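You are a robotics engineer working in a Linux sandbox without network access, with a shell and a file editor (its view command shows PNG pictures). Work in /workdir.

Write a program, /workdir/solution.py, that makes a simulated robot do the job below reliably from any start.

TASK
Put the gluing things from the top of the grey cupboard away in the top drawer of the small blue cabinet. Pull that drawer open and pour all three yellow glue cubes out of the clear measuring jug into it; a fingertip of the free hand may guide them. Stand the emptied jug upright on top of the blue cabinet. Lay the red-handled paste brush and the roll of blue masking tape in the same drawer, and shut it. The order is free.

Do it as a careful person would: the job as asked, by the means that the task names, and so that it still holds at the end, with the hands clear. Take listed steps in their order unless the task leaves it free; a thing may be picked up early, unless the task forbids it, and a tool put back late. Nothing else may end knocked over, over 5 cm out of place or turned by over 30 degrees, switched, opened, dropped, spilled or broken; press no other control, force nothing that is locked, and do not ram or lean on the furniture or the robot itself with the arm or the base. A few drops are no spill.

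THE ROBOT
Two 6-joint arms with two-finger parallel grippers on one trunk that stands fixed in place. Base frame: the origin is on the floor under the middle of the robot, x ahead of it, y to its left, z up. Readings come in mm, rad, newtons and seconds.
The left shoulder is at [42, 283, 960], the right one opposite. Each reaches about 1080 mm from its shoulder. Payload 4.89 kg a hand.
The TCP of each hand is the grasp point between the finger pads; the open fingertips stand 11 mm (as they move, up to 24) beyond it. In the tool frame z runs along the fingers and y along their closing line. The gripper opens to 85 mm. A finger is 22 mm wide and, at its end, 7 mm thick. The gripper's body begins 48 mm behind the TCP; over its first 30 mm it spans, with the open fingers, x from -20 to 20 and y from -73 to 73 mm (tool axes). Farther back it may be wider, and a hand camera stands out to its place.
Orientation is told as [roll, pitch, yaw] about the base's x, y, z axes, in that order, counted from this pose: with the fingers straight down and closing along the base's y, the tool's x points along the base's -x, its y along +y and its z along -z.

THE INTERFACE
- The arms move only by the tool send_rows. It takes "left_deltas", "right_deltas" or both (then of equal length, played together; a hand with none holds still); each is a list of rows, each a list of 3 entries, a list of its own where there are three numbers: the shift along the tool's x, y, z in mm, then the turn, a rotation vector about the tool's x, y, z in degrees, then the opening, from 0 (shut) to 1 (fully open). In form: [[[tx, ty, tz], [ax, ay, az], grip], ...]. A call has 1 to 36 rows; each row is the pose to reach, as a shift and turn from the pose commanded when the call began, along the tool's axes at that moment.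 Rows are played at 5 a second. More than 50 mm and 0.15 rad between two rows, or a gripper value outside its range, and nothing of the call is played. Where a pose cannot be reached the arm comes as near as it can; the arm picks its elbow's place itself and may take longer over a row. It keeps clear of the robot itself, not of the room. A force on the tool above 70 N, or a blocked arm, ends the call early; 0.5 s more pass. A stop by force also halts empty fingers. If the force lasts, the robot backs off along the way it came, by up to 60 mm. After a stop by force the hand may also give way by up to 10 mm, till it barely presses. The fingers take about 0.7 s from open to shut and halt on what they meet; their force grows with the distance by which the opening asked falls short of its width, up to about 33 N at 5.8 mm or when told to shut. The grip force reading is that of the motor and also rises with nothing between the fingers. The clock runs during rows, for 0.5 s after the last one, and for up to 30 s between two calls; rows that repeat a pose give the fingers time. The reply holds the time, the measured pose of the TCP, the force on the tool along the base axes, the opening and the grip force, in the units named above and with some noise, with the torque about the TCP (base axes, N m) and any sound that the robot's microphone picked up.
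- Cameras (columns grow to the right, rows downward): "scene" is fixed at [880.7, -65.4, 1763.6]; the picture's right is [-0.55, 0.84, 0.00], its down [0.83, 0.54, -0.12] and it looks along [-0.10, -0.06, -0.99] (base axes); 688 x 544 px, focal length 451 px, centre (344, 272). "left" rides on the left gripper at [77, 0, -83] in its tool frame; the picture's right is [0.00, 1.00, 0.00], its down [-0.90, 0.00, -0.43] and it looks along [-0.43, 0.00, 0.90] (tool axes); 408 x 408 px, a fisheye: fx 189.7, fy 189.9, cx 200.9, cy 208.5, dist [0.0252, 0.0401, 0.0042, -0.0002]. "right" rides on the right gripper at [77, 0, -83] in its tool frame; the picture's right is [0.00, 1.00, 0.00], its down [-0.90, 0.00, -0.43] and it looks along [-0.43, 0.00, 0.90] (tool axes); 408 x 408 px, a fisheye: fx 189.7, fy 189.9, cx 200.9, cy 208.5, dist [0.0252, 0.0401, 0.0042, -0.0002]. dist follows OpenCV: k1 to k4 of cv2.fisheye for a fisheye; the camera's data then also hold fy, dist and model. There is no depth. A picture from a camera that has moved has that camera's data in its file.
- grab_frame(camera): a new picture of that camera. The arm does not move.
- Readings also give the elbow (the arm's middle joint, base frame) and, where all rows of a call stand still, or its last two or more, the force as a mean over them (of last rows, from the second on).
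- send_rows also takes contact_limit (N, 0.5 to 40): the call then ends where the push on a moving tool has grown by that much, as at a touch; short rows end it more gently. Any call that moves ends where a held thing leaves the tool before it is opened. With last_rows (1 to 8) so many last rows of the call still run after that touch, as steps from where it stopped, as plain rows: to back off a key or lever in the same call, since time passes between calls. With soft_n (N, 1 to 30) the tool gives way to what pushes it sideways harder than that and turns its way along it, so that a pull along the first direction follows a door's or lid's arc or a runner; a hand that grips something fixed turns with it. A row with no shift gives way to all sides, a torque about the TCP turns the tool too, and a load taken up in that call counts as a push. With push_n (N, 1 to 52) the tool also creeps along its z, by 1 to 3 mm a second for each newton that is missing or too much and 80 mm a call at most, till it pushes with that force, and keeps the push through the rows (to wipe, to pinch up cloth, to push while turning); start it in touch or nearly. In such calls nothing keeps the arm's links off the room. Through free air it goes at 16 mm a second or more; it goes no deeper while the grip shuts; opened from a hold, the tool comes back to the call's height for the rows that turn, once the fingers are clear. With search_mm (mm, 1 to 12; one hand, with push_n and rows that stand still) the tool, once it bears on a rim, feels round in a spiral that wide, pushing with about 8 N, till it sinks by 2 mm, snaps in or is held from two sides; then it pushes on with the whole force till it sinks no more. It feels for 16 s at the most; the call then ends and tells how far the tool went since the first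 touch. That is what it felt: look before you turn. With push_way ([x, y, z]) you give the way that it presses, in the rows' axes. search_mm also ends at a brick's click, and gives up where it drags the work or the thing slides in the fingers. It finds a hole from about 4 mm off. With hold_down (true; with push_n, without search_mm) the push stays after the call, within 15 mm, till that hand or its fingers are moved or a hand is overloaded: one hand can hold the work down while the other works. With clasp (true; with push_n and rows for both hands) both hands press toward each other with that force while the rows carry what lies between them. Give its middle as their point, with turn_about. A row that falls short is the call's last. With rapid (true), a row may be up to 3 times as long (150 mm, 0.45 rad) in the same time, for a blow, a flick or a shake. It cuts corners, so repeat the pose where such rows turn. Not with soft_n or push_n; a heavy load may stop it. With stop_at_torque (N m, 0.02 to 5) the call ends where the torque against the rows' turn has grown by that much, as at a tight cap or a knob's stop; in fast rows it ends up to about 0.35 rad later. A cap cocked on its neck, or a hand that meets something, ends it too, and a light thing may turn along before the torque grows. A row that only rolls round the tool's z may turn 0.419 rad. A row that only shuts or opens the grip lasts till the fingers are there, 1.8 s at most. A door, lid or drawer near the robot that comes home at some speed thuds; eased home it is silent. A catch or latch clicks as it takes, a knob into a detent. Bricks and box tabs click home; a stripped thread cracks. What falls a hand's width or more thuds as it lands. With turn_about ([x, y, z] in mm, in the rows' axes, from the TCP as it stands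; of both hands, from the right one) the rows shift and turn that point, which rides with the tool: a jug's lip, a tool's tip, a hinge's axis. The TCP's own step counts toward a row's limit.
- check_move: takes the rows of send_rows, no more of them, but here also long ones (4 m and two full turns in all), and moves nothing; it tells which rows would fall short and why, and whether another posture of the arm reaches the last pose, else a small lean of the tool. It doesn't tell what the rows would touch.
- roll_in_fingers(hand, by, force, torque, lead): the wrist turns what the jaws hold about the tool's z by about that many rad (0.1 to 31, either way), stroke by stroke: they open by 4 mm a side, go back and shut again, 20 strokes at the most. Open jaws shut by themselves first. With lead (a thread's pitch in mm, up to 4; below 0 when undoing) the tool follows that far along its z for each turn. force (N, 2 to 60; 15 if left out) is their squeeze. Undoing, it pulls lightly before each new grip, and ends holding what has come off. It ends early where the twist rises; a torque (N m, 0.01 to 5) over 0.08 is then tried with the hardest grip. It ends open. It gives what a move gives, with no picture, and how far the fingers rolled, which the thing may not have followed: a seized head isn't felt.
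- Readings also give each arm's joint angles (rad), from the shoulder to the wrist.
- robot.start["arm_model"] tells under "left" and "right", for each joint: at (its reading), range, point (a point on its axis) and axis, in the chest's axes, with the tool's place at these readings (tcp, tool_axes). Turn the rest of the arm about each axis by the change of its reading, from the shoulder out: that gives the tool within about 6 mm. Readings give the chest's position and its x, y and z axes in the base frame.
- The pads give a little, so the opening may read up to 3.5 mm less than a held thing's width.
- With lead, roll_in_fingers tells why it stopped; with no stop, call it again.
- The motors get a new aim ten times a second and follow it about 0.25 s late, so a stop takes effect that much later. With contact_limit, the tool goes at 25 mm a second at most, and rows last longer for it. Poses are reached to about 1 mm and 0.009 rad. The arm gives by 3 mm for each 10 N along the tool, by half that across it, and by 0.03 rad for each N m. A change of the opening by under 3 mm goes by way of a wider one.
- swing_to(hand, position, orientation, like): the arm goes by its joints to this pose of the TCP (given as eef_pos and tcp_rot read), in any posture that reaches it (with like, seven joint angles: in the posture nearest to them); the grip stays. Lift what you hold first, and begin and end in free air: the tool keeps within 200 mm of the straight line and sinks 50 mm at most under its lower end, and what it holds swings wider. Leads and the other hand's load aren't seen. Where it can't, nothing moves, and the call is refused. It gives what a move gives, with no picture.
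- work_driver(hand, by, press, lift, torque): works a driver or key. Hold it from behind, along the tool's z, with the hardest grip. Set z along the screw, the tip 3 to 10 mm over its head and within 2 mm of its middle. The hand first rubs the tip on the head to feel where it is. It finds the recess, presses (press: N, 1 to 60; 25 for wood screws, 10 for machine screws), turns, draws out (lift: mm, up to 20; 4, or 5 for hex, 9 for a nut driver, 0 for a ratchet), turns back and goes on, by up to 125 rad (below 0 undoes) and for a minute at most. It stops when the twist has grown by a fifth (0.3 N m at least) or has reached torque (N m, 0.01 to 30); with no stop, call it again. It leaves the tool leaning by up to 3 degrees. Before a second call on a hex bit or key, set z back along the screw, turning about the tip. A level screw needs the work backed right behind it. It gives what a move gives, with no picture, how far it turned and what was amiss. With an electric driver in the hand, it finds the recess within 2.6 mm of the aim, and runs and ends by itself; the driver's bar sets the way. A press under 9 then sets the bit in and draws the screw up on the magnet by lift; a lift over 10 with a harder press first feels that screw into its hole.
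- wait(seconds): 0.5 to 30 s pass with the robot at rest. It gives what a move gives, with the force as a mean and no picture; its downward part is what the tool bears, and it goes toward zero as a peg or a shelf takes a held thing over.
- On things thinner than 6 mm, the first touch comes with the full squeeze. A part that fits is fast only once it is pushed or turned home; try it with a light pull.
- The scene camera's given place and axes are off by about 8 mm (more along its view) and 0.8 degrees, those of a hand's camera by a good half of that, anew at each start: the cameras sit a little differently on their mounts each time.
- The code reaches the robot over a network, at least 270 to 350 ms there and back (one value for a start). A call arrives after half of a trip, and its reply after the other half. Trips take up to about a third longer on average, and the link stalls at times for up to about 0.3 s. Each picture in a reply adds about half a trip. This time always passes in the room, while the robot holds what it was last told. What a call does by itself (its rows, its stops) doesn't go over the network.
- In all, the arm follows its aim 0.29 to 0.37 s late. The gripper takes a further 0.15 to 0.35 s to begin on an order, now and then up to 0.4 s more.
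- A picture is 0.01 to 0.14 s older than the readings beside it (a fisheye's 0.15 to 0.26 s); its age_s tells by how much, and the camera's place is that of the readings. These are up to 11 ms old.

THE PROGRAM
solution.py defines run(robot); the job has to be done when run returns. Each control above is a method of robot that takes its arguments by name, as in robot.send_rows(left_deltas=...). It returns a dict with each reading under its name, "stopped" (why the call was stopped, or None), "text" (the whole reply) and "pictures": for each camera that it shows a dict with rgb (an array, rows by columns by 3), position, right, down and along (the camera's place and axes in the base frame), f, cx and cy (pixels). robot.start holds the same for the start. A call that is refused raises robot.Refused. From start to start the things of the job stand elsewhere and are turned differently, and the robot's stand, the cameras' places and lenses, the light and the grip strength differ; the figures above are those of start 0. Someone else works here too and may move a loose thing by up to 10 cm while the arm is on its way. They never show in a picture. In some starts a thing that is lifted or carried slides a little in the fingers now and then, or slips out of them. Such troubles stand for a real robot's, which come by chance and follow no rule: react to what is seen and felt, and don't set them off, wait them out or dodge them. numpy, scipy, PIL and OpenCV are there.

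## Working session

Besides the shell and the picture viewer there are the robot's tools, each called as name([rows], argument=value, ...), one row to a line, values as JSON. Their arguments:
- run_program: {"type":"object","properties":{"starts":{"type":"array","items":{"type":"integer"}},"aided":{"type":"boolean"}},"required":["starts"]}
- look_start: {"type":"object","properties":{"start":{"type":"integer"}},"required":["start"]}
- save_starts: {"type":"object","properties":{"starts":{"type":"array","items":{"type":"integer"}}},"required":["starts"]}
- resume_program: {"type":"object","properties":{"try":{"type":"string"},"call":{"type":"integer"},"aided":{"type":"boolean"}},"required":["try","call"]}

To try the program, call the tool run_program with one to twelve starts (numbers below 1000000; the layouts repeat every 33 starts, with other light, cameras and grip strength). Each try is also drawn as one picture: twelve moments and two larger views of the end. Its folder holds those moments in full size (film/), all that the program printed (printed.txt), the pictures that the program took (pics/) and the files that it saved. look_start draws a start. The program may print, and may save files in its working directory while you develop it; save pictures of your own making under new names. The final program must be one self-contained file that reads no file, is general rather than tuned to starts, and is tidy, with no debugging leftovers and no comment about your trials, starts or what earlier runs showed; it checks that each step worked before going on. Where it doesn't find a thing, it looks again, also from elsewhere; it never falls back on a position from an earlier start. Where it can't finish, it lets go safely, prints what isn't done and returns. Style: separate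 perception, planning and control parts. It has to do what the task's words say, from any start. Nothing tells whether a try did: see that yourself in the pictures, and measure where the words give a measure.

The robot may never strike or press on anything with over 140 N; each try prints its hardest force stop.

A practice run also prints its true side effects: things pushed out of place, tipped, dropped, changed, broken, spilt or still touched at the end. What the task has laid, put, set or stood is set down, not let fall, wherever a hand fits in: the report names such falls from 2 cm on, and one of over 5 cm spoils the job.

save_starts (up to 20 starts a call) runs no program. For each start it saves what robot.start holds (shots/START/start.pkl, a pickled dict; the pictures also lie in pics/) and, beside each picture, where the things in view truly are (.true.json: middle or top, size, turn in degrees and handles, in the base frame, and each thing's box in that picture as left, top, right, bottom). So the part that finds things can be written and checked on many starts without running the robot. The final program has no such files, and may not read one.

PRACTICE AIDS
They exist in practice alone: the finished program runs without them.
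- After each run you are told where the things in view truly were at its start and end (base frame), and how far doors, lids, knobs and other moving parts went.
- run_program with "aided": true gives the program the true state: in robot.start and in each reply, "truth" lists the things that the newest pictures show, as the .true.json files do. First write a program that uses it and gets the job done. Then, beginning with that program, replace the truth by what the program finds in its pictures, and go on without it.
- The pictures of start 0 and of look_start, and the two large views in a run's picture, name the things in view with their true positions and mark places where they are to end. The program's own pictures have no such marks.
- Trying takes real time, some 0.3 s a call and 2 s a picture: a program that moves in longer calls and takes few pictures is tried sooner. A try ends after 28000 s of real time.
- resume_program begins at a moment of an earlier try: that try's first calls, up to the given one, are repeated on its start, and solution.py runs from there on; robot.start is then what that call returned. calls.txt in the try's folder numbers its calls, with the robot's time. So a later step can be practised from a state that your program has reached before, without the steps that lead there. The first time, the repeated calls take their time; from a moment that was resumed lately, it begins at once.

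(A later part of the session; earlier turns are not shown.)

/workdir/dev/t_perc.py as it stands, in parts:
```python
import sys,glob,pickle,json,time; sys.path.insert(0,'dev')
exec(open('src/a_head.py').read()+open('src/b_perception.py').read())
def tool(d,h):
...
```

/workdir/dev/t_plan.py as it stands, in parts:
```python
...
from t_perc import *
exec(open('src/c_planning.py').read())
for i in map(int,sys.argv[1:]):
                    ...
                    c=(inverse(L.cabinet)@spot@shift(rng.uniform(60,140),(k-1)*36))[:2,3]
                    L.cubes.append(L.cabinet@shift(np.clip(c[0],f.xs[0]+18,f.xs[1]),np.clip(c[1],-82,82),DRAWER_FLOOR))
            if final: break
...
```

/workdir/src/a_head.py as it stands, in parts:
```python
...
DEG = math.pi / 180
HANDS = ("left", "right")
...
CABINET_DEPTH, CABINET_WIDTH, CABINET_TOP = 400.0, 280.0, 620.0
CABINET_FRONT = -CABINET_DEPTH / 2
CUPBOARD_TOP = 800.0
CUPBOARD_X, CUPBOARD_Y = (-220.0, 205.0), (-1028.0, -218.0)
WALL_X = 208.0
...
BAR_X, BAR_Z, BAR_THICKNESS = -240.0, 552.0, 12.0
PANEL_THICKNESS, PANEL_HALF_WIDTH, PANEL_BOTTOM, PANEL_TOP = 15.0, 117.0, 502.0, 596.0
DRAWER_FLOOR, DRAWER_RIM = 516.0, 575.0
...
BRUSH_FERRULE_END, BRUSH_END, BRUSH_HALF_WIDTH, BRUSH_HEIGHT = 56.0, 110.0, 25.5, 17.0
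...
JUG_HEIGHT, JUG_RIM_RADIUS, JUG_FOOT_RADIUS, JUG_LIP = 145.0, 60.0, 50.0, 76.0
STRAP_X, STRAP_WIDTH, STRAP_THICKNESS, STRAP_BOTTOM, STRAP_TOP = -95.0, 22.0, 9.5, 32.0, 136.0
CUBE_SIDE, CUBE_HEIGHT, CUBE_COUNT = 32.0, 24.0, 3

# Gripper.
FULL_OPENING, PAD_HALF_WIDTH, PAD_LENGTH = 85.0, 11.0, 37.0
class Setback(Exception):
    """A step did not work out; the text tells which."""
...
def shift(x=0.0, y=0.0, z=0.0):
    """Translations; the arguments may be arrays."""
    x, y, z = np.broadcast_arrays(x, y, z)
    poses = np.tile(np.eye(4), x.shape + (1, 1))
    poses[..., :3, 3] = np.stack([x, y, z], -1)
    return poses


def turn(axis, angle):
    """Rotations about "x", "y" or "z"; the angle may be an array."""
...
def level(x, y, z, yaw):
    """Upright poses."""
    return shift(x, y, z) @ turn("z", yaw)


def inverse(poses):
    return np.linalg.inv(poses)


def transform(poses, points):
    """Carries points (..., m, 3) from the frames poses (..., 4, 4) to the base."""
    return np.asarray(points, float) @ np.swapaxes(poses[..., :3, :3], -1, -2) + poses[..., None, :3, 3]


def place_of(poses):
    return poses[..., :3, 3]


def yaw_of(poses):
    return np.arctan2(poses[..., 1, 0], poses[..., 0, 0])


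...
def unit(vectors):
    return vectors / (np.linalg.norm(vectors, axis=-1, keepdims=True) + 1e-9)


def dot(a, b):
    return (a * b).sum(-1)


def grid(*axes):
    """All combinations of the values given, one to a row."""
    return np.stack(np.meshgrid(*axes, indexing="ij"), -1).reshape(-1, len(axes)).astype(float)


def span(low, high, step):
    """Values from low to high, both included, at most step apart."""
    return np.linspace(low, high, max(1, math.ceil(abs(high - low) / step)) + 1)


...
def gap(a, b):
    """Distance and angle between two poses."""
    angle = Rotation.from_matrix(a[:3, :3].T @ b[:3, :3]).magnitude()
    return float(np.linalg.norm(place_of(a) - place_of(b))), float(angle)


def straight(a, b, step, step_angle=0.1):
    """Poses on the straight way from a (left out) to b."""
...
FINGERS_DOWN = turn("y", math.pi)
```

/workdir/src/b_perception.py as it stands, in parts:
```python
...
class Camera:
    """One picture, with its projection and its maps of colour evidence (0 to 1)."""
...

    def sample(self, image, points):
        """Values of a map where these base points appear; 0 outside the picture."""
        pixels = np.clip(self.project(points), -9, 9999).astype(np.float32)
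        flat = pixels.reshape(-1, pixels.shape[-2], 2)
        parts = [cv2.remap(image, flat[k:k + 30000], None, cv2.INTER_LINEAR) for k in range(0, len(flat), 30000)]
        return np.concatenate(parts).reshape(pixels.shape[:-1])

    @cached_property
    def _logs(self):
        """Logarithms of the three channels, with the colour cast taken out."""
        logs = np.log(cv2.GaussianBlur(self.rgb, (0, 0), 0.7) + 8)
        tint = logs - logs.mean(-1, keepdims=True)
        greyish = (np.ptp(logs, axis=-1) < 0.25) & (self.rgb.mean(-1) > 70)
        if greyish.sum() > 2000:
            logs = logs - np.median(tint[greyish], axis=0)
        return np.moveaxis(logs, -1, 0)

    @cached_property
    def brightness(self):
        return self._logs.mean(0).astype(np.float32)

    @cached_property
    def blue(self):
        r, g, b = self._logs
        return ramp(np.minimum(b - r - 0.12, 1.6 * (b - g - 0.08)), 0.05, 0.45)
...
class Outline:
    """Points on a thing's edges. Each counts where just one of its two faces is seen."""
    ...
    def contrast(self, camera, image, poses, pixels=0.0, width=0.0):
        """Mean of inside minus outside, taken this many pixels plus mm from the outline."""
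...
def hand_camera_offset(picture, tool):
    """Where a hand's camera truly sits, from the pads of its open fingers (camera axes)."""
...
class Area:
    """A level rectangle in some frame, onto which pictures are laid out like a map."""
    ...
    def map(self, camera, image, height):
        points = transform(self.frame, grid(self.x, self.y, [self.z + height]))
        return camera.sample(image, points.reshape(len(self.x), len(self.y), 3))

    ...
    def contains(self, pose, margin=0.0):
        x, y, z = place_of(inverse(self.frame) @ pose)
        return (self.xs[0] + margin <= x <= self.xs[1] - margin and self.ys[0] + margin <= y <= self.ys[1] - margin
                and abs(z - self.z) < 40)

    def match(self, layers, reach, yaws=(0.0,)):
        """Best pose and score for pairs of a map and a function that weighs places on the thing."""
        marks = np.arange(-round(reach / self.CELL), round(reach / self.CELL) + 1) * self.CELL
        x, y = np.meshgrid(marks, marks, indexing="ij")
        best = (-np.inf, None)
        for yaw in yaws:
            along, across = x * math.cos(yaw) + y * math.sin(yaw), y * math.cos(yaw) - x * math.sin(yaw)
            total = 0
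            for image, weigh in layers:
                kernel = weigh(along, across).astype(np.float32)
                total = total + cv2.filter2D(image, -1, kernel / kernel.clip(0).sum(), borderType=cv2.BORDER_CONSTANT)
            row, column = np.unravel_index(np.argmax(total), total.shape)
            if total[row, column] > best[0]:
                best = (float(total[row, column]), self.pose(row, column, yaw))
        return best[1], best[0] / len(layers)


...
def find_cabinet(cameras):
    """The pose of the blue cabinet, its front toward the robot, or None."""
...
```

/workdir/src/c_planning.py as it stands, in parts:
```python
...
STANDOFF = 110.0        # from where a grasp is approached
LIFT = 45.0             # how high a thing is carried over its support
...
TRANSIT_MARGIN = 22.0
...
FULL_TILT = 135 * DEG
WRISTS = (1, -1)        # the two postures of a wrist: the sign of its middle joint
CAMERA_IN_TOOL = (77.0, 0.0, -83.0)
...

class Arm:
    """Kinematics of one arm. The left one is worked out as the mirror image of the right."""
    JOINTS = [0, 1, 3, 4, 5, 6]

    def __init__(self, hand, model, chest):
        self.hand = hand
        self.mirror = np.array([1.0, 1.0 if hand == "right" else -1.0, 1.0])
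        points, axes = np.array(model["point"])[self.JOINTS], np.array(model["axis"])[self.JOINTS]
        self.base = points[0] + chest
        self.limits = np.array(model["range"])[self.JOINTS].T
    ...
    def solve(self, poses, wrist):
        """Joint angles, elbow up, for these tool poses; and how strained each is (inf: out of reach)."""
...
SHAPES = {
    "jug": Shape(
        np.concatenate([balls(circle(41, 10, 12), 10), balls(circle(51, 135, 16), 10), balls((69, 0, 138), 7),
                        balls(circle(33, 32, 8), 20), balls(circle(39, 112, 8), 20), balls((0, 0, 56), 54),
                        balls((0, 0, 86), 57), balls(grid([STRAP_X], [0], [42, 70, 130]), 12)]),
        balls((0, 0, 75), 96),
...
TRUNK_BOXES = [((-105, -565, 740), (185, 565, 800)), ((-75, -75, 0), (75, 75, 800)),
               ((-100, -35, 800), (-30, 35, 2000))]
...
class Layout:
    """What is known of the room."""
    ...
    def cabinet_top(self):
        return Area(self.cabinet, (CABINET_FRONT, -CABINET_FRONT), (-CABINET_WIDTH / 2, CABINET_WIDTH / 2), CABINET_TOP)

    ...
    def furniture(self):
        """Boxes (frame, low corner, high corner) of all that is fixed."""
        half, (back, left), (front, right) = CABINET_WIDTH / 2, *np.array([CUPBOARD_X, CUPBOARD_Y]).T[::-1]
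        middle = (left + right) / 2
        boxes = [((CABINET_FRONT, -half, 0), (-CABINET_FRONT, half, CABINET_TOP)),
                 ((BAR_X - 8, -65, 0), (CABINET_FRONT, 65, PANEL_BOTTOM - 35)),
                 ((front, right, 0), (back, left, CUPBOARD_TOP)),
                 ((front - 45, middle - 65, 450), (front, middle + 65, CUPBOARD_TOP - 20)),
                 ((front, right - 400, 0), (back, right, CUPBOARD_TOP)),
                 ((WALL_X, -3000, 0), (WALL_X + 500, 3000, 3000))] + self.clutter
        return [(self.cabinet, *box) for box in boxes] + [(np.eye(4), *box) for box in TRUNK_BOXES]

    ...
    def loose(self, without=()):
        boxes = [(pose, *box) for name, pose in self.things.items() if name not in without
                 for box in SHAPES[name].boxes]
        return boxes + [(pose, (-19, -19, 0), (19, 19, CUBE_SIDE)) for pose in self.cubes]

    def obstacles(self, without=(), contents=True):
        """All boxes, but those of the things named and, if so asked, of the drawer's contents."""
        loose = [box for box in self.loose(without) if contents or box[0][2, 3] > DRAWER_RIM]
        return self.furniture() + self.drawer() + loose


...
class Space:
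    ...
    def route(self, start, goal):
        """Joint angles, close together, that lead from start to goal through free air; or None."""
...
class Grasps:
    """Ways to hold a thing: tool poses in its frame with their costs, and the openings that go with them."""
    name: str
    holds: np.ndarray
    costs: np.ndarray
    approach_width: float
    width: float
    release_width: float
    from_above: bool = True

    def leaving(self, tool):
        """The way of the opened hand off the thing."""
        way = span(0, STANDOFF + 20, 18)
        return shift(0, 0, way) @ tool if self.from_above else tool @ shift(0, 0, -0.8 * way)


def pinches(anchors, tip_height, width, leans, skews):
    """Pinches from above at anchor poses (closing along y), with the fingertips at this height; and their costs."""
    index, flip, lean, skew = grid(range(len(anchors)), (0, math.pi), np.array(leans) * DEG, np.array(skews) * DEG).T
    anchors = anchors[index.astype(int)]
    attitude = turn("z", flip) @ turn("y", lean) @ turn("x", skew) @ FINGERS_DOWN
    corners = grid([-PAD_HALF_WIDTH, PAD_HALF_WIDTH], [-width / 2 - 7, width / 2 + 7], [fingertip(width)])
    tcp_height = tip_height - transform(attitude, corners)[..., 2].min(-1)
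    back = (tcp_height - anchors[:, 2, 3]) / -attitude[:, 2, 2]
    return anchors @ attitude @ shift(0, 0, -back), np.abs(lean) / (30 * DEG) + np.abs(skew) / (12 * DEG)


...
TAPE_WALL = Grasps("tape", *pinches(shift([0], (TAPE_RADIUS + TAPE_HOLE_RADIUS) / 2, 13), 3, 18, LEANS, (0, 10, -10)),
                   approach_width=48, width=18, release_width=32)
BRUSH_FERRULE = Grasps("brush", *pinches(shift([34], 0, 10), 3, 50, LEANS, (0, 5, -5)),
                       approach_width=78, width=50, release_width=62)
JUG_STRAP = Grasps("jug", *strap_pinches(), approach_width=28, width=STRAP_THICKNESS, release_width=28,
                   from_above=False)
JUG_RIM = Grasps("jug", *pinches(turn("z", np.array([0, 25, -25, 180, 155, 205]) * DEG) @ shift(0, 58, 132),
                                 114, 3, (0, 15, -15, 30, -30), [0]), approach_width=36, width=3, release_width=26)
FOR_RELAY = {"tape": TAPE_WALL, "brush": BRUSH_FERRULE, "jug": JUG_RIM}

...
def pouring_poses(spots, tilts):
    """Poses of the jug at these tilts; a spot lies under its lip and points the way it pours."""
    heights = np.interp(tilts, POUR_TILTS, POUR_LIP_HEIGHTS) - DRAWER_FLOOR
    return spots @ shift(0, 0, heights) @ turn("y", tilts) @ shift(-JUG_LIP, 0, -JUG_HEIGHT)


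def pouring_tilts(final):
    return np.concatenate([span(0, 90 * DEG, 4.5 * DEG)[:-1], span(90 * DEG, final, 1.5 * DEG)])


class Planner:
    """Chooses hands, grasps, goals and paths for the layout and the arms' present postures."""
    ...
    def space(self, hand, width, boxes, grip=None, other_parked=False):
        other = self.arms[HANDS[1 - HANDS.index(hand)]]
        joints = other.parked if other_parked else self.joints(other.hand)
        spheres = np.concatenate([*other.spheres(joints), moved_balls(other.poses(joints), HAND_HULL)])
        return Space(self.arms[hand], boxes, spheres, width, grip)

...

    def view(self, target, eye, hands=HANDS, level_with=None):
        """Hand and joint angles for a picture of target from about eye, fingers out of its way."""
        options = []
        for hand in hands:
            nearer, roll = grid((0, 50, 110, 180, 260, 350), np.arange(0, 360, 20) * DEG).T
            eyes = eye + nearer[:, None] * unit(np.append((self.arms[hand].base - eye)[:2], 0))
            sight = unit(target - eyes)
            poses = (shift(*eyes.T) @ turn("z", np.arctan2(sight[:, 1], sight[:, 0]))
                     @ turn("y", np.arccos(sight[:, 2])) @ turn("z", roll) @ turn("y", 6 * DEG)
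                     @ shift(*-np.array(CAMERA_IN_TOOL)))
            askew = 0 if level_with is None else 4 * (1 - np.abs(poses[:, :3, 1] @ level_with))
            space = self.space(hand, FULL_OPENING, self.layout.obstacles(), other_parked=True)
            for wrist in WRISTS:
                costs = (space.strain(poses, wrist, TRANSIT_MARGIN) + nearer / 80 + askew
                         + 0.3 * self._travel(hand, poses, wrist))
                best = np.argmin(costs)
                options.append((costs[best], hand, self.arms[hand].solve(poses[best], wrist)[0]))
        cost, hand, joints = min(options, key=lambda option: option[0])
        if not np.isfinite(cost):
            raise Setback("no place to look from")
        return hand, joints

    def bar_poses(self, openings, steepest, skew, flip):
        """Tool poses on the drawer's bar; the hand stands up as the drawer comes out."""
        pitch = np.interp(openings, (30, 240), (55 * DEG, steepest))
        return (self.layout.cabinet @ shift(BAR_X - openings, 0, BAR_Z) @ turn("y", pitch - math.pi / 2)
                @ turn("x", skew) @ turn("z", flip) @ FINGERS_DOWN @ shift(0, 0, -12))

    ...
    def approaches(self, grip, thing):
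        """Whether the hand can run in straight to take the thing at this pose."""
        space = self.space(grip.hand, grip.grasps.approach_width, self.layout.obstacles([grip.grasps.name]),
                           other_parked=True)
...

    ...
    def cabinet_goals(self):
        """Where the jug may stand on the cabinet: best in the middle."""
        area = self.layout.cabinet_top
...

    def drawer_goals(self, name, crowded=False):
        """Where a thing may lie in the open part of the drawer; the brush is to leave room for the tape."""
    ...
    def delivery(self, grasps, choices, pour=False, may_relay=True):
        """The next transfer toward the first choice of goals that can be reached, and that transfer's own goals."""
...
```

```bash
cd /workdir && python3 - <<'EOF'
s=open('src/b_perception.py').read()
s=s.replace('''    @cached_property
    def _logs(self):''','''    @cached_property
    def clear(self):
        """1 where the picture shows the room, 0 on a fisheye's dark corners and at the hand's own fingers."""
        rows, columns = np.indices(self.rgb.shape[:2])
        across, down = (columns - self.centre[0]) / self.focal[0], (rows - self.centre[1]) / self.focal[1]
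        hidden = (np.hypot(across, down) > 1.1) | (down > 0.1)
        return 1 - (hidden & (self.distortion is not None)).astype(np.float32)

    @cached_property
    def _logs(self):''')
s=s.replace('''    def match(self, layers, reach, yaws=(0.0,)):''','''    def near(self, pose, reach):
        """The square round a pose on this area."""
        x, y, _ = place_of(inverse(self.frame) @ pose)
        return Area(self.frame, (x - reach, x + reach), (y - reach, y + reach), self.z)

    def blobs(self, mask, least_size, height):
        """Boxes (frame, low corner, high corner) of this height round the patches of a map, and their sizes."""
        mask = cv2.morphologyEx(mask.astype(np.uint8), cv2.MORPH_OPEN, np.ones((3, 3), np.uint8))
        count, labels, stats, _ = cv2.connectedComponentsWithStats(mask)
        boxes, sizes = [], []
        for label in range(1, count):
            size = stats[label, cv2.CC_STAT_AREA] * self.CELL ** 2
            if size >= least_size:
                middle, sides, angle = cv2.minAreaRect(np.argwhere(labels == label).astype(np.float32))
                x, y = (np.array(sides) + 1) * self.CELL / 2
                boxes.append((self.pose(*middle, angle * DEG), (-x, -y, 0), (x, y, height)))
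                sizes.append(size)
        return boxes, sizes

    def match(self, layers, reach, yaws=(0.0,)):''')
s+='''

def find_cubes(camera, area):
    """Boxes round the cubes on this area, and about how many cubes they hold."""
    boxes, sizes = area.blobs(area.map(camera, camera.yellow, CUBE_HEIGHT / 2) > 0.5, 200, CUBE_SIDE)
    return boxes, sum(max(1, round(size / (1.1 * CUBE_SIDE ** 2))) for size in sizes)


def find_clutter(camera, area, things):
    """Boxes round the dark things on this area, other than those at the poses given."""
    seen = area.map(camera, camera.clear, 0) > 0.99
    brightness = area.map(camera, camera.brightness, 0)
    dark = seen & (brightness < np.median(brightness[seen]) - 0.45) if seen.any() else seen
    points = transform(area.frame, grid(area.x, area.y, [area.z]))
    for name, pose in things.items():
        x, y, _ = transform(inverse(pose), points).T
        covered = (abs(x) < BRUSH_END + 25) & (abs(y) < 48) if name == "brush" else np.hypot(x, y) < 85
        dark &= ~covered.reshape(dark.shape)
    return area.blobs(dark, 1500, CLUTTER_HEIGHT)[0]


def find_opening(camera, cabinet):
    """How far the top drawer stands open, from the outline of its front."""
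    panel = Outline.box((CABINET_FRONT, -PANEL_HALF_WIDTH, PANEL_BOTTOM),
                        (CABINET_FRONT + PANEL_THICKNESS, PANEL_HALF_WIDTH, PANEL_TOP), 10)
    openings = span(0, 325, 1)
    scores = panel.contrast(camera, camera.blue, cabinet @ shift(-openings), 1.5, 2)
    return float(openings[np.argmax(scores)]) if scores.max() > 0.2 else 0.0


def find_jug(camera, area):
    return None


FINDERS = {"jug": lambda c, a: find_jug(c, a), "brush": find_brush, "tape": find_tape}
'''
open('src/b_perception.py','w').write(s)

s=open('src/a_head.py').read()
s=s.replace("CUBE_SIDE, CUBE_HEIGHT, CUBE_COUNT = 32.0, 24.0, 3\n","CUBE_SIDE, CUBE_HEIGHT, CUBE_COUNT = 32.0, 24.0, 3\nCLUTTER_HEIGHT = 50.0\n")
open('src/a_head.py','w').write(s)

s=open('src/c_planning.py').read()
s=s.replace("(WALL_X + 500, 3000, 3000))] + self.clutter\n        return [(self.cabinet, *box) for box in boxes] + [(np.eye(4), *box) for box in TRUNK_BOXES]",
"(WALL_X + 500, 3000, 3000))]\n        return [(self.cabinet, *box) for box in boxes] + [(np.eye(4), *box) for box in TRUNK_BOXES] + self.clutter")
s=s.replace('''        boxes = [(pose, *box) for name, pose in self.things.items() if name not in without
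                 for box in SHAPES[name].boxes]
        return boxes + [(pose, (-19, -19, 0), (19, 19, CUBE_SIDE)) for pose in self.cubes]''','''        return self.cubes + [(pose, *box) for name, pose in self.things.items() if name not in without
                             for box in SHAPES[name].boxes]''')
a=s.index('    def view(self'); b=s.index('    def bar_poses')
s=s[:a]+'''    def view(self, target, eye, wide):
        """Hand and joint angles for a picture of target from about eye; its rows are to run along wide."""
        offsets = (0, 60, -60, 130, -130, 220, -220, 330, -330)
        *offsets, roll = grid(offsets, offsets, (0, 70), np.arange(0, 360, 20) * DEG).T
        eyes = eye + np.column_stack(offsets)
        sight = unit(target - eyes)
        poses = (shift(*eyes.T) @ turn("z", np.arctan2(sight[:, 1], sight[:, 0]))
                 @ turn("y", np.arccos(sight[:, 2])) @ turn("z", roll) @ turn("y", 6 * DEG)
                 @ shift(*-np.array(CAMERA_IN_TOOL)))
        flaws = np.linalg.norm(offsets, axis=0) / 70 + 4 * (1 - np.abs(poses[:, :3, 1] @ wide))
        options = []
        for hand, wrist in itertools.product(HANDS, WRISTS):
            joints, strain = self.arms[hand].solve(poses, wrist)
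            costs = flaws + strain + 0.4 * self._travel(hand, poses, wrist)
            order = np.argsort(costs)[:min(300, np.isfinite(costs).sum())]
            space = self.space(hand, FULL_OPENING, self.layout.obstacles(), other_parked=True)
            free = order[np.isfinite(space.strain(poses[order], wrist, TRANSIT_MARGIN + 10))]
            options += [(costs[k], hand, joints[k]) for k in free[:1]]
        if not options:
            raise Setback("there is no place to look from")
        return min(options, key=lambda option: option[0])[1:]

'''+s[b:]
s=s.replace('''        return shift(0, 0, way) @ tool if self.from_above else tool @ shift(0, 0, -0.8 * way)''','''        return shift(0, 0, way) @ tool if self.from_above else shift(0, 0, -4) @ tool @ shift(0, 0, -0.8 * way)''')
open('src/c_planning.py','w').write(s)
EOF
sed -i 's/L.cubes.append(L.cabinet@shift(np.clip(c\[0\],f.xs\[0\]+18,f.xs\[1\]),np.clip(c\[1\],-82,82),DRAWER_FLOOR))/L.cubes.append((L.cabinet@shift(np.clip(c[0],f.xs[0]+18,f.xs[1]),np.clip(c[1],-82,82),DRAWER_FLOOR),(-19,-19,0),(19,19,32)))/' dev/t_plan.py
cat > src/d_control.py <<'EOF'

# ======================================================================
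# Control
# ======================================================================

ROWS_PER_CALL = 36
ATTEMPTS = 6            # at each step of the job
BAR_APPROACH_WIDTH = 34.0
OPENINGS = (300, 280, 260, 240)


class Body:
    """The robot's controls and readings, in terms of poses in the base frame."""

    def __init__(self, robot):
        self.robot, self.readings = robot, robot.start
        chest = np.array(robot.start["chest position"])
        self.arms = {hand: Arm(hand, robot.start["arm_model"][hand], chest) for hand in HANDS}
        self.asked_width = {hand: FULL_OPENING for hand in HANDS}
        self.camera_offsets = {"scene": np.zeros(3)}
        for hand in HANDS:
            self.camera_offsets[hand] = hand_camera_offset(robot.start["pictures"][hand], self.tool(hand))

    def tool(self, hand):
        roll, pitch, yaw = self.readings[f"{hand}_tcp_rot"]
        return (shift(*self.readings[f"{hand}_eef_pos"])
                @ turn("z", yaw) @ turn("y", pitch) @ turn("x", roll) @ FINGERS_DOWN)

    def joints(self, hand):
        return np.array(self.readings[f"{hand}_joint angles"])[Arm.JOINTS]

    def width(self, hand):
        return self.readings[f"{hand}_grip_width"]

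    def look(self, camera):
        """A new picture, taken once the arm has come to rest."""
        return Camera(self.robot.grab_frame(camera=camera)["pictures"][camera], self.camera_offsets[camera])

    def _call(self, control, **arguments):
        try:
            self.readings = control(**arguments)
        except self.robot.Refused as refusal:
            raise Setback(f"a move was refused: {refusal}") from None
        return self.readings["stopped"]

    def _play(self, hand, poses, **options):
        """Runs the tool through poses; gives the reason if it was stopped on the way."""
        starts = [self.tool(hand), *poses[:-1]]
        poses = np.concatenate([straight(a, b, 45, 0.13) for a, b in zip(starts, poses)])
        for part in np.array_split(poses, math.ceil(len(poses) / (ROWS_PER_CALL - 1))):
            here = self.tool(hand)
            local = inverse(here) @ np.concatenate([straight(here, part[0], 48, 0.14), part[1:]])
            turns = np.degrees(Rotation.from_matrix(local[:, :3, :3]).as_rotvec())
            rows = [[place.tolist(), rotation.tolist(), self.asked_width[hand] / FULL_OPENING]
                    for place, rotation in zip(place_of(local), turns)]
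            stopped = self._call(self.robot.send_rows, **{f"{hand}_deltas": rows}, **options)
            if stopped:
                return stopped
            if gap(self.tool(hand), part[-1])[0] > 15:
                return "it fell short"
        return None

    def move(self, hand, poses):
        """A move through free air."""
        stopped = self._play(hand, poses)
        if stopped:
            raise Setback(f"the {hand} arm did not get there: {stopped}")

    def feel(self, hand, poses, force):
        """A slow move that ends at a touch of this force; tells whether it touched."""
        return bool(self._play(hand, poses, contact_limit=force))

    def grip(self, hand, width):
        """Sets the fingers' opening; gives the width that they came to."""
        self.asked_width[hand] = width
        self._play(hand, [self.tool(hand)])
        return self.width(hand)

    def travel(self, hand, path):
        """Follows joint angles: by rows where the tool's pose fixes them well, by short swings elsewhere."""
        arm = self.arms[hand]
        poses, wrists = arm.poses(path), np.sign(path[:, 4])
        regular = np.isfinite(np.where(wrists > 0, arm.solve(poses, 1)[1], arm.solve(poses, -1)[1]))
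        by_rows = regular[:-1] & regular[1:] & (wrists[:-1] == wrists[1:])
        for rows, steps in itertools.groupby(range(1, len(path)), key=lambda step: by_rows[step - 1]):
            steps = list(steps)
            if rows:
                self.move(hand, poses[steps])
            else:
                for part in np.array_split(steps, math.ceil(len(steps) / 8)):
                    self._swing(hand, path[part[-1]])
            if np.abs(self.joints(hand) - path[steps[-1]]).max() > 0.2:
                raise Setback(f"the {hand} arm took another posture")

    def _swing(self, hand, joints):
        pose = self.arms[hand].poses(joints)
        angles = Rotation.from_matrix((pose @ FINGERS_DOWN)[:3, :3]).as_euler("xyz")
        stopped = self._call(self.robot.swing_to, hand=hand, position=place_of(pose).tolist(),
                             orientation=angles.tolist(), like=np.insert(joints, 2, 0).tolist())
        if stopped:
            raise Setback(f"the {hand} arm did not get there: {stopped}")


def locate_cabinet(body):
    """The cabinet's pose; if it is not seen, the hands rise and spread for another look."""
    for _ in range(3):
        cabinet = find_cabinet([body.look(camera) for camera in ("scene", *HANDS)])
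        if cabinet is not None:
            return cabinet
        for hand, side in zip(HANDS, (1, -1)):
            body.move(hand, [shift(-30, 110 * side, 70) @ body.tool(hand)])
    raise Setback("the blue cabinet was not found")


class Job:
    """The steps of the job. Each may be called again after a setback, and checks its own outcome."""

    def __init__(self, body):
        self.body = body
        self.layout = Layout(locate_cabinet(body))
        self.layout.clutter = [(self.layout.cabinet, (CUPBOARD_X[0], CUPBOARD_Y[0], CUPBOARD_TOP),
                                (CUPBOARD_X[1], CUPBOARD_Y[1], CUPBOARD_TOP + JUG_HEIGHT))]
        self.planner = Planner(body.arms, self.layout, body.joints)
        self.held = None            # the grip in which a thing is held
        self.way_out = None         # the hand that is close to something, and its way back to free air
        self.cubes_in_jug = True

    # Moving about

    def _travel(self, hand, goal):
        if np.abs(self.body.joints(hand) - goal).max() > 0.01:
            space = self.planner.space(hand, self.body.asked_width[hand], self.layout.obstacles())
            path = space.route(self.body.joints(hand), goal)
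            if path is None:
                raise Setback(f"no free way for the {hand} arm was found")
            self.body.travel(hand, path)

    def park(self, hand):
        self._travel(hand, self.body.arms[hand].parked)

    def go(self, hand, joints):
        """Brings one arm to a posture, with the other one out of its way."""
        self.park(other_hand(hand))
        self._travel(hand, joints)

    def _come_before(self, hand, wrist, tool, width):
        """Brings the opened hand to where it can run in straight to this pose."""
        self.go(hand, self.body.arms[hand].solve(tool @ shift(0, 0, -STANDOFF), wrist)[0])
        if self.body.asked_width[hand] != width:
            self.body.grip(hand, width)

    def _leave(self):
        if self.way_out:
            (hand, poses), self.way_out = self.way_out, None
            self.body.move(hand, poses(self.body.tool(hand)))

    # Looking

    def _look_at(self, target, eye, wide_axis):
        """A hand camera's picture of one place from another, both in the cabinet's frame."""
        target, eye = transform(self.layout.cabinet, [target, eye])
        hand, joints = self.planner.view(target, eye, self.layout.cabinet[:3, wide_axis])
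        self.go(hand, joints)
        return self.body.look(hand)

    def _note(self, camera, area):
        """Updates the layout with what a picture shows on an area; gives the names of the things seen."""
        found = {name: find(camera, area) for name, find in FINDERS.items()}
        found = {name: pose for name, pose in found.items() if pose is not None}
        self.layout.things.update(found)
        return set(found)

    def survey_cupboard(self, along=0.5):
        area, y = self.layout.cupboard_top, CUPBOARD_Y[1] + along * (CUPBOARD_Y[0] - CUPBOARD_Y[1])
        camera = self._look_at((0, y, CUPBOARD_TOP), (-90, y, CUPBOARD_TOP + 420), 1)
        seen = self._note(camera, area)
        self.layout.clutter = find_clutter(camera, area.inner(15), self.layout.things)
        return seen

    def survey_drawer(self, height=380):
        front = CABINET_FRONT - self.layout.opening
        camera = self._look_at((front + 170, 0, DRAWER_FLOOR), (front + 60, 0, DRAWER_FLOOR + height), 0)
        self.layout.opening = find_opening(camera, self.layout.cabinet)
        self.layout.cubes, self.cubes_in_drawer = find_cubes(camera, self.layout.drawer_floor)
        return self._note(camera, self.layout.drawer_floor)

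    def survey_cabinet(self, x=-140):
        camera = self._look_at((0, 0, CABINET_TOP), (x, 30, CABINET_TOP + 420), 0)
        seen = self._note(camera, self.layout.cabinet_top)
        if "jug" in seen:
            self.cubes_in_jug = find_cubes(camera, self.layout.cabinet_top.near(self.layout.things["jug"], 60))[1] > 0
        return seen

    def locate(self, name):
        """Looks for a thing where it was last seen, then on every surface and from several places."""
        surveys = [(self.layout.cupboard_top, self.survey_cupboard), (self.layout.drawer_floor, self.survey_drawer),
                   (self.layout.cabinet_top, self.survey_cabinet)]
        last = self.layout.things.get(name)
        surveys.sort(key=lambda survey: last is None or not survey[0].contains(last))
        looks = [survey for _, survey in surveys] + [
            lambda: self.survey_cupboard(0.2), lambda: self.survey_cupboard(0.75),
            lambda: self.survey_drawer(250), lambda: self.survey_cabinet(-20)]
        if not any(name in look() for look in looks):
            raise Setback(f"the {name} was not found")

    def lies_on(self, name, area):
        return name in self.layout.things and area.contains(self.layout.things[name])

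    # The drawer

    def _slide_drawer(self, targets):
        """Takes the drawer by its bar and slides it to the first of these openings that is within reach."""
        stroke = self.planner.stroke(targets)
        hand, body = stroke.hand, self.body
        self._come_before(hand, stroke.wrist, stroke.poses[0], BAR_APPROACH_WIDTH)
        self.way_out = hand, straight_back
        body.move(hand, stroke.poses[:1] @ shift(0, 0, -45))
        if body.feel(hand, stroke.poses[:1], 6):
            raise Setback("the hand touched something on its way to the drawer's bar")
        if abs(body.grip(hand, 0) - BAR_THICKNESS) > 4:
            raise Setback("the drawer's bar was missed")
        body.grip(hand, BAR_THICKNESS + 3)
        if stroke.opening > 0:
            body.feel(hand, stroke.poses[1:], 25)
        else:
            beyond = shift(*10 * self.layout.cabinet[:3, 0]) @ stroke.poses[-1]
            if not body.feel(hand, stroke.poses[1:-1], 15):
                body.feel(hand, straight(body.tool(hand), beyond, 2), 8)
        self.layout.opening -= dot(place_of(body.tool(hand) - stroke.poses[0]), self.layout.cabinet[:3, 0])
        body.grip(hand, BAR_APPROACH_WIDTH)
        self._leave()

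    def open_drawer(self):
        if self.layout.opening < OPENINGS[-1] - 15:
            camera = self._look_at((-130, 0, CABINET_TOP), (-330, 90, CABINET_TOP + 280), 0)
            self.layout.cabinet = refine_cabinet([camera], self.layout.cabinet)[0]
            self.layout.opening = find_opening(camera, self.layout.cabinet)
            self._slide_drawer(OPENINGS)
        self.survey_drawer()
        if self.layout.opening < OPENINGS[-1] - 15:
            raise Setback("the drawer did not come open")

    def shut_drawer(self):
        self._slide_drawer([0])
        left_open = self.layout.opening
        camera = self._look_at((-200, 0, CABINET_TOP), (-300, 0, CABINET_TOP + 280), 0)
        self.layout.opening = find_opening(camera, self.layout.cabinet)
        if max(left_open, self.layout.opening) > 8:
            raise Setback("the drawer is not shut")

    # Things

    def _check_hold(self):
        grasps = self.held.grasps
        if abs(self.body.width(self.held.hand) - grasps.width) > grasps.width_tolerance:
            raise Setback(f"the {grasps.name} is not rightly in the fingers")

    def _track(self, grip, thing):
        """The thing's pose from a new picture close to it."""
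        name = grip.grasps.name
        area = Area(thing, (-120, 120), (-120, 120), 0)
        pose = FINDERS[name](self.body.look(grip.hand), area)
        if pose is not None and name == "tape":
            pose = shift(*place_of(pose - thing)) @ thing
        if pose is None or gap(pose, thing)[0] > 25 or gap(pose, thing)[1] > 20 * DEG:
            raise Setback(f"the {name} is no longer where it was")
        self.layout.things[name] = pose
        return pose

    def _take(self, transfer):
        grip, thing, body = transfer.grip, transfer.thing, self.body
        hand, grasps = grip.hand, grip.grasps
        self._come_before(hand, grip.wrist, thing @ grip.hold, grasps.approach_width)
        self.way_out = hand, straight_back
        for distance in (55, 35):
            thing = self._track(grip, thing)
            if not self.planner.approaches(grip, thing):
                raise Setback(f"the way to the {grasps.name} is not free")
            tool = thing @ grip.hold
            aligned = tool @ shift(0, 0, place_of(inverse(tool) @ body.tool(hand))[2])
            body.move(hand, [aligned, *straight(aligned, tool @ shift(0, 0, -distance), 25)])
        if body.feel(hand, straight(body.tool(hand), tool, 5), 4) and gap(body.tool(hand), tool)[0] > 5:
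            raise Setback(f"the hand touched something on its way to the {grasps.name}")
        body.grip(hand, 0)
        self.held, self.way_out = grip, (hand, grasps.leaving)
        self._check_hold()
        body.move(hand, straight(tool, shift(0, 0, LIFT) @ tool, 12))
        self._check_hold()

    def _set_down(self, goals):
        grip, body = self.held, self.body
        placement = self.planner.placement(grip, body.tool(grip.hand), goals)
        if placement is None:
            raise Setback(f"no way to set the {grip.grasps.name} down was found")
        _, goal, path = placement
        body.move(grip.hand, path)
        self._check_hold()
        below = shift(0, 0, -5) @ goal @ grip.hold
        if not body.feel(grip.hand, straight(path[-1], below, 2.5), grip.grasps.landing_force):
            raise Setback(f"the {grip.grasps.name} met no support")
        self.layout.things[grip.grasps.name] = goal
        self._let_go()

    def _let_go(self):
        grip, self.held = self.held, None
        self.body.grip(grip.hand, grip.grasps.release_width)
        self._leave()

    def _pour(self):
        grip, body = self.held, self.body
        pouring = self.planner.pouring(grip, body.tool(grip.hand))
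        if pouring is None:
            raise Setback("no way to pour was found")
        _, spot, path = pouring
        body.move(grip.hand, path)
        self._check_hold()
        tilts = pouring_tilts(FULL_TILT)
        poses = pouring_poses(spot, tilts) @ grip.hold
        body.move(grip.hand, poses[tilts < 80 * DEG])
        body.feel(grip.hand, poses[tilts >= 80 * DEG], 10)
        reached = np.argmin([gap(pose, body.tool(grip.hand))[1] for pose in poses])
        body.move(grip.hand, [poses[reached]] * 5 + list(poses[:reached + 1][::-3]) + [poses[0]])
        self._check_hold()

    def _deliver(self, grasps, choices, pour=False):
        """Brings a thing to one of the goals, by way of another place on the cupboard if need be."""
        for may_relay in (True, True, False):
            transfer, goals = self.planner.delivery(grasps, choices, pour, may_relay)
            last_leg = any(goals is choice for choice in choices)
            self._take(transfer)
            if pour and last_leg:
                self._pour()
            self._set_down(goals)
            if last_leg:
                return
            self.locate(grasps.name)

    def empty_jug(self):
        self.locate("jug")
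        if self.cubes_in_jug or not self.lies_on("jug", self.layout.cabinet_top):
            self._deliver(JUG_STRAP, [self.planner.cabinet_goals()], pour=self.cubes_in_jug)
            self.locate("jug")
        if self.cubes_in_jug or not self.lies_on("jug", self.layout.cabinet_top):
            raise Setback("the jug does not stand empty on the cabinet")
        self.survey_drawer()

    def lay_in_drawer(self, grasps):
        name = grasps.name
        self.locate(name)
        if not self.lies_on(name, self.layout.drawer_floor):
            self._deliver(grasps, [self.planner.drawer_goals(name, crowded) for crowded in (False, True)])
            self.locate(name)
        if not self.lies_on(name, self.layout.drawer_floor):
            raise Setback(f"the {name} is not in the drawer")

    def recover(self):
        """Lets go of what is held, on the support below it, and draws the hand back into free air."""
        if self.held:
            self._let_go()
        elif self.way_out and self.body.asked_width[self.way_out[0]] < 20:
            self.body.grip(self.way_out[0], BAR_APPROACH_WIDTH)
        self._leave()


def attempt(job, step):
    """Tries a step until it works out; tells whether it did."""
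    for _ in range(ATTEMPTS):
        try:
            job.recover()
            step()
            return True
        except Setback as setback:
            print(f"Setback: {setback}.")
    return False


def run(robot):
    try:
        job = Job(Body(robot))
    except Setback as setback:
        print(f"Nothing is done: {setback}.")
        return
    steps = {"opening the drawer": job.open_drawer,
             "pouring the cubes and standing the jug on the cabinet": job.empty_jug,
             "laying the brush in the drawer": lambda: job.lay_in_drawer(BRUSH_FERRULE),
             "laying the tape in the drawer": lambda: job.lay_in_drawer(TAPE_WALL),
             "shutting the drawer": job.shut_drawer,
             "drawing the arms back": lambda: [job.park(hand) for hand in HANDS]}
    undone = [text for text, step in steps.items() if not attempt(job, step)]
    print("Not done: " + "; ".join(undone) + "." if undone else "The job is done.")
EOF
python3 - <<'EOF'
s=open('/workdir/src/c_planning.py').read()
s=s.replace('''    release_width: float
    from_above: bool = True
''','''    release_width: float
    width_tolerance: float
    landing_force: float
    from_above: bool = True
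''')
s=s.replace("approach_width=48, width=18, release_width=32)","approach_width=48, width=18, release_width=32, width_tolerance=8, landing_force=6)")
s=s.replace("approach_width=78, width=50, release_width=62)","approach_width=78, width=50, release_width=62, width_tolerance=8, landing_force=6)")
s=s.replace("release_width=28,\n                   from_above=False)","release_width=28,\n                   width_tolerance=5, landing_force=3, from_above=False)")
s=s.replace("114, 3, (0, 15, -15, 30, -30), [0]), approach_width=36, width=3, release_width=26)","114, 3, (0, 15, -15, 30, -30), [0]),\n                 approach_width=36, width=4, release_width=26, width_tolerance=3, landing_force=3)")
s=s.replace('''other = self.arms[HANDS[1 - HANDS.index(hand)]]''','''other = self.arms[other_hand(hand)]''')
s=s.replace('''class Arm:
''','''def other_hand(hand):
    return HANDS[1 - HANDS.index(hand)]


class Arm:
''',1)
s=s.replace('''def pinches(anchors''','''def straight_back(tool):
    """The way of an empty hand back along its fingers."""
    return tool @ shift(0, 0, span(-15, -STANDOFF, 22))


def pinches(anchors''',1)
open('/workdir/src/c_planning.py','w').write(s)
s=open('/workdir/src/b_perception.py').read()
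s=s.replace('''    def near(self, pose, reach):''','''    def inner(self, margin):
        return Area(self.frame, np.add(self.xs, (margin, -margin)), np.add(self.ys, (margin, -margin)), self.z)

    def near(self, pose, reach):''')
open('/workdir/src/b_perception.py','w').write(s)
EOF
cat > dev/wrap.py <<'EOF'


# ---- development wrapper ----
import pickle as _pk, sys as _sys, time as _tm, traceback as _tb
_D={'n':0,'T':{},'log':open('log.txt','w'),'job':None}
def _log(*a):
    print(*a,file=_D['log'],flush=True)
def _truth(tr):
    o={'cubes':[]}
    for t in tr or []:
        n=t['name']
        if n=='drawer cabinet top': o['cab']=level(*t['top'][:2],0,(t['yaw']+90)*DEG)
        if n=='top drawer': o['now']=t['now']
        if n=='jelly glue cube': o['cubes'].append(t['centre'])
        for k,m in (('tape','masking tape'),('brush','paste brush'),('jug','measuring jug')):
            if n==m:
                o[k]=level(*t['centre'][:2],t['foot_top_z'][0],t.get('yaw',0)*DEG); o[k+'_tilt']=t.get('tilt')
                if k=='jug': o[k]=o[k]@turn('z',math.pi)@shift(15.5,0,0)
    return o
def _err(p,t):
    e=inverse(t)@p; return f"({e[0,3]:.1f},{e[1,3]:.1f},{yaw_of(e)/DEG:.1f})"
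def _who():
    f=_sys._getframe(2); o=[]
    while f and len(o)<3:
        n=f.f_code.co_name
        if n not in('_play','_call','<lambda>','<genexpr>','<listcomp>','_look_at','w'): o.append(n)
        f=f.f_back
    return '<'.join(o)
class _Spy:
    def __init__(s,r): s.r=r; s.start=r.start; s.Refused=r.Refused; s.last=r.start
    def __getattr__(s,name):
        fn=getattr(s.r,name)
        def w(**k):
            who=_who(); r=fn(**k); _D['n']+=1; n=_D['n']
            if name=='grab_frame':
                T=_truth(r.get('truth')); _D['T']=T; c=k['camera']; j=_D['job']
                _pk.dump(dict(pic=r['pictures'][c],truth=r.get('truth'),who=who,cam=c,last={a:b for a,b in s.last.items() if a not in('pictures','truth')},off=_D.get('body') and _D['body'].camera_offsets.get(c),
                              layout=j and dict(vars(j.layout))),open(f'l{n:03d}.pkl','wb'))
                _log(n,'look',c,who,' '.join(f"{a}{place_of(T[a]).round().astype(int).tolist()}{yaw_of(T[a])/DEG:.0f}/{T[a+'_tilt']}" for a in('jug','brush','tape') if a in T),T.get('now',''))
            else:
                s.last=r; h=k.get('hand') or ('left' if 'left_deltas' in k else 'right')
                heard=[l for l in r['text'].split('\n') if 'heard' in l]
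                _log(n,f"t{r['t']}",h[0],name[:4],len(k.get(h+'_deltas',[])),who,np.round(r[h+'_eef_pos']).astype(int).tolist(),'w',r[h+'_grip_width'],'F',r[h+'_contact_force'],'T',r[h+'_wrist_torque'],(r['stopped'] or '')[:110],*heard)
            return r
        return w
def _wrap_finder(name,fn):
    def f(camera,area,*a,**k):
        p=fn(camera,area,*a,**k); T=_D['T']
        if name in TRUTH_FOR and name in T: p=T[name] if area.contains(T[name]) else None
        if p is not None: _log('     found',name,place_of(p).round().astype(int).tolist(),f'{yaw_of(p)/DEG:.0f}','err '+_err(p,T[name]) if name in T else '')
        return p
    return f
for _k in list(FINDERS): FINDERS[_k]=_wrap_finder(_k,FINDERS[_k])
def _logged(fn,fmt):
    def f(*a,**k):
        t=_tm.process_time(); r=fn(*a,**k); _log('    ',fn.__name__,fmt(r),f'{_tm.process_time()-t:.1f}s'); return r
    return f
find_opening=_logged(find_opening,str)
find_cubes=_logged(find_cubes,lambda r:(r[1],[place_of(b[0]).round().tolist() for b in r[0]],_D['T'].get('cubes')))
find_clutter=_logged(find_clutter,lambda r:[(place_of(b[0]).round().tolist(),np.round(b[2]).tolist()) for b in r])
refine_cabinet=_logged(refine_cabinet,lambda r:(place_of(r[0]).round().tolist(),round(r[1],2),_err(r[0],_D['T']['cab']) if 'cab' in _D['T'] else ''))
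Planner.delivery=_logged(Planner.delivery,lambda r:(r[0].grip.hand,r[0].grip.wrist,round(float(r[0].cost),1),'lean',round(math.degrees(math.acos(-r[0].grip.hold[2,2]))),'crowded' if r[1].crowded else ''))
_ji,_bi,_si=Job.__init__,Body.__init__,Setback.__init__
def _j(s,*a): _ji(s,*a); _D['job']=s
def _b(s,*a): _bi(s,*a); _D['body']=s; _log('offsets',{h:s.camera_offsets[h].round(1).tolist() for h in HANDS})
def _s(s,*a): _si(s,*a); _log('!! SETBACK',*a)
Job.__init__,Body.__init__,Setback.__init__=_j,_b,_s
_run=run
def run(robot):
    _run(_Spy(robot))
EOF
cat > dev/build.sh <<'EOF'
#!/bin/bash
# build.sh final | build.sh dev "'jug',"
cd /workdir
cat src/a_head.py <(echo) src/b_perception.py <(echo) src/c_planning.py <(echo) src/d_control.py > solution.py
if [ "$1" = dev ]; then cat dev/wrap.py >> solution.py; echo "TRUTH_FOR=($2)" >> solution.py; fi
python3 -m py_compile solution.py && wc -l solution.py; rm -rf __pycache__
EOF
chmod +x dev/build.sh; dev/build.sh dev "'jug',"; python3 -m pyflakes solution.py 2>&1 | head; df -h /workdir | tail -1
```

```text
1624 solution.py
python3.13: No module named pyflakes
/dev/vda        252G  1.6G   80G   2% /
```

run_program(starts=[0], aided=true)

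```text
start 0: the program ran to its end; ended at 515 s after 156 calls; force stops 0; side effects: none; picture: runs/008_start0/film.png
truly, at the start (base frame, mm): top drawer middle [813.0, 220.0, 537.0], slid to 0.0 (shut 0.0, open 315.0); measuring jug middle [854.0, -165.0, 872.0], turned -90.0 degrees; jelly glue cube middle [842.0, -130.0, 816.0], turned 90.0 degrees; jelly glue cube middle [842.0, -170.0, 816.0], turned 90.0 degrees; jelly glue cube middle [878.0, -150.0, 816.0], turned 90.0 degrees; drawer cabinet top top [895.0, 220.0, 620.0], turned -90.0 degrees; paste brush middle [860.0, -438.0, 808.0], turned -167.0 degrees; masking tape middle [1019.0, -277.0, 812.0], turned 149.0 degrees
truly, at the end (base frame, mm): top drawer middle [813.0, 220.0, 537.0], slid to -0.0 (shut 0.0, open 315.0); measuring jug middle [872.0, 177.0, 692.0], turned -83.0 degrees; jelly glue cube middle [784.0, 237.0, 531.0], turned -11.0 degrees; jelly glue cube middle [738.0, 294.0, 527.0], turned 103.0 degrees; jelly glue cube middle [787.0, 290.0, 527.0], turned 7.0 degrees; drawer cabinet top top [895.0, 220.0, 620.0], turned -90.0 degrees
truly, parts that move: top drawer slides from 0 (shut) to 315 (open) mm: 0 at the start, 0 to 298.2 on the way, -0 at the end; second drawer slides from 0 (shut) to 315 (open) mm: 0 at the start, 0 to 0 on the way, 0 at the end; third drawer slides from 0 (shut) to 315 (open) mm: 0 at the start, 0 to 0 on the way, 0 at the end; fourth drawer slides from 0 (shut) to 315 (open) mm: 0 at the start, 0 to 0 on the way, 0 at the end; left low cupboard door turns from 0 (shut) to 108 (open) degrees: 0 at the start, 0 to 0 on the way, 0 at the end; fifth drawer slides from 0 (shut) to 315 (open) mm: 0 at the start, 0 to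 0 on the way, 0 at the end; right low cupboard door turns from 0 (shut) to 108 (open) degrees: 0 at the start, 0 to 0 on the way, 0 at the end
Setback: the hand touched something on its way to the drawer's bar.
Setback: the drawer did not come open.
Setback: the tape is no longer where it was.
Setback: the hand touched something on its way to the drawer's bar.
Setback: the hand touched something on its way to the drawer's bar.
Setback: the hand touched something on its way to the drawer's bar.
Setback: the hand touched something on its way to the drawer's bar.
Setback: the hand touched something on its way to the drawer's bar.
Setback: the drawer is not shut.
Not done: shutting the drawer.
```

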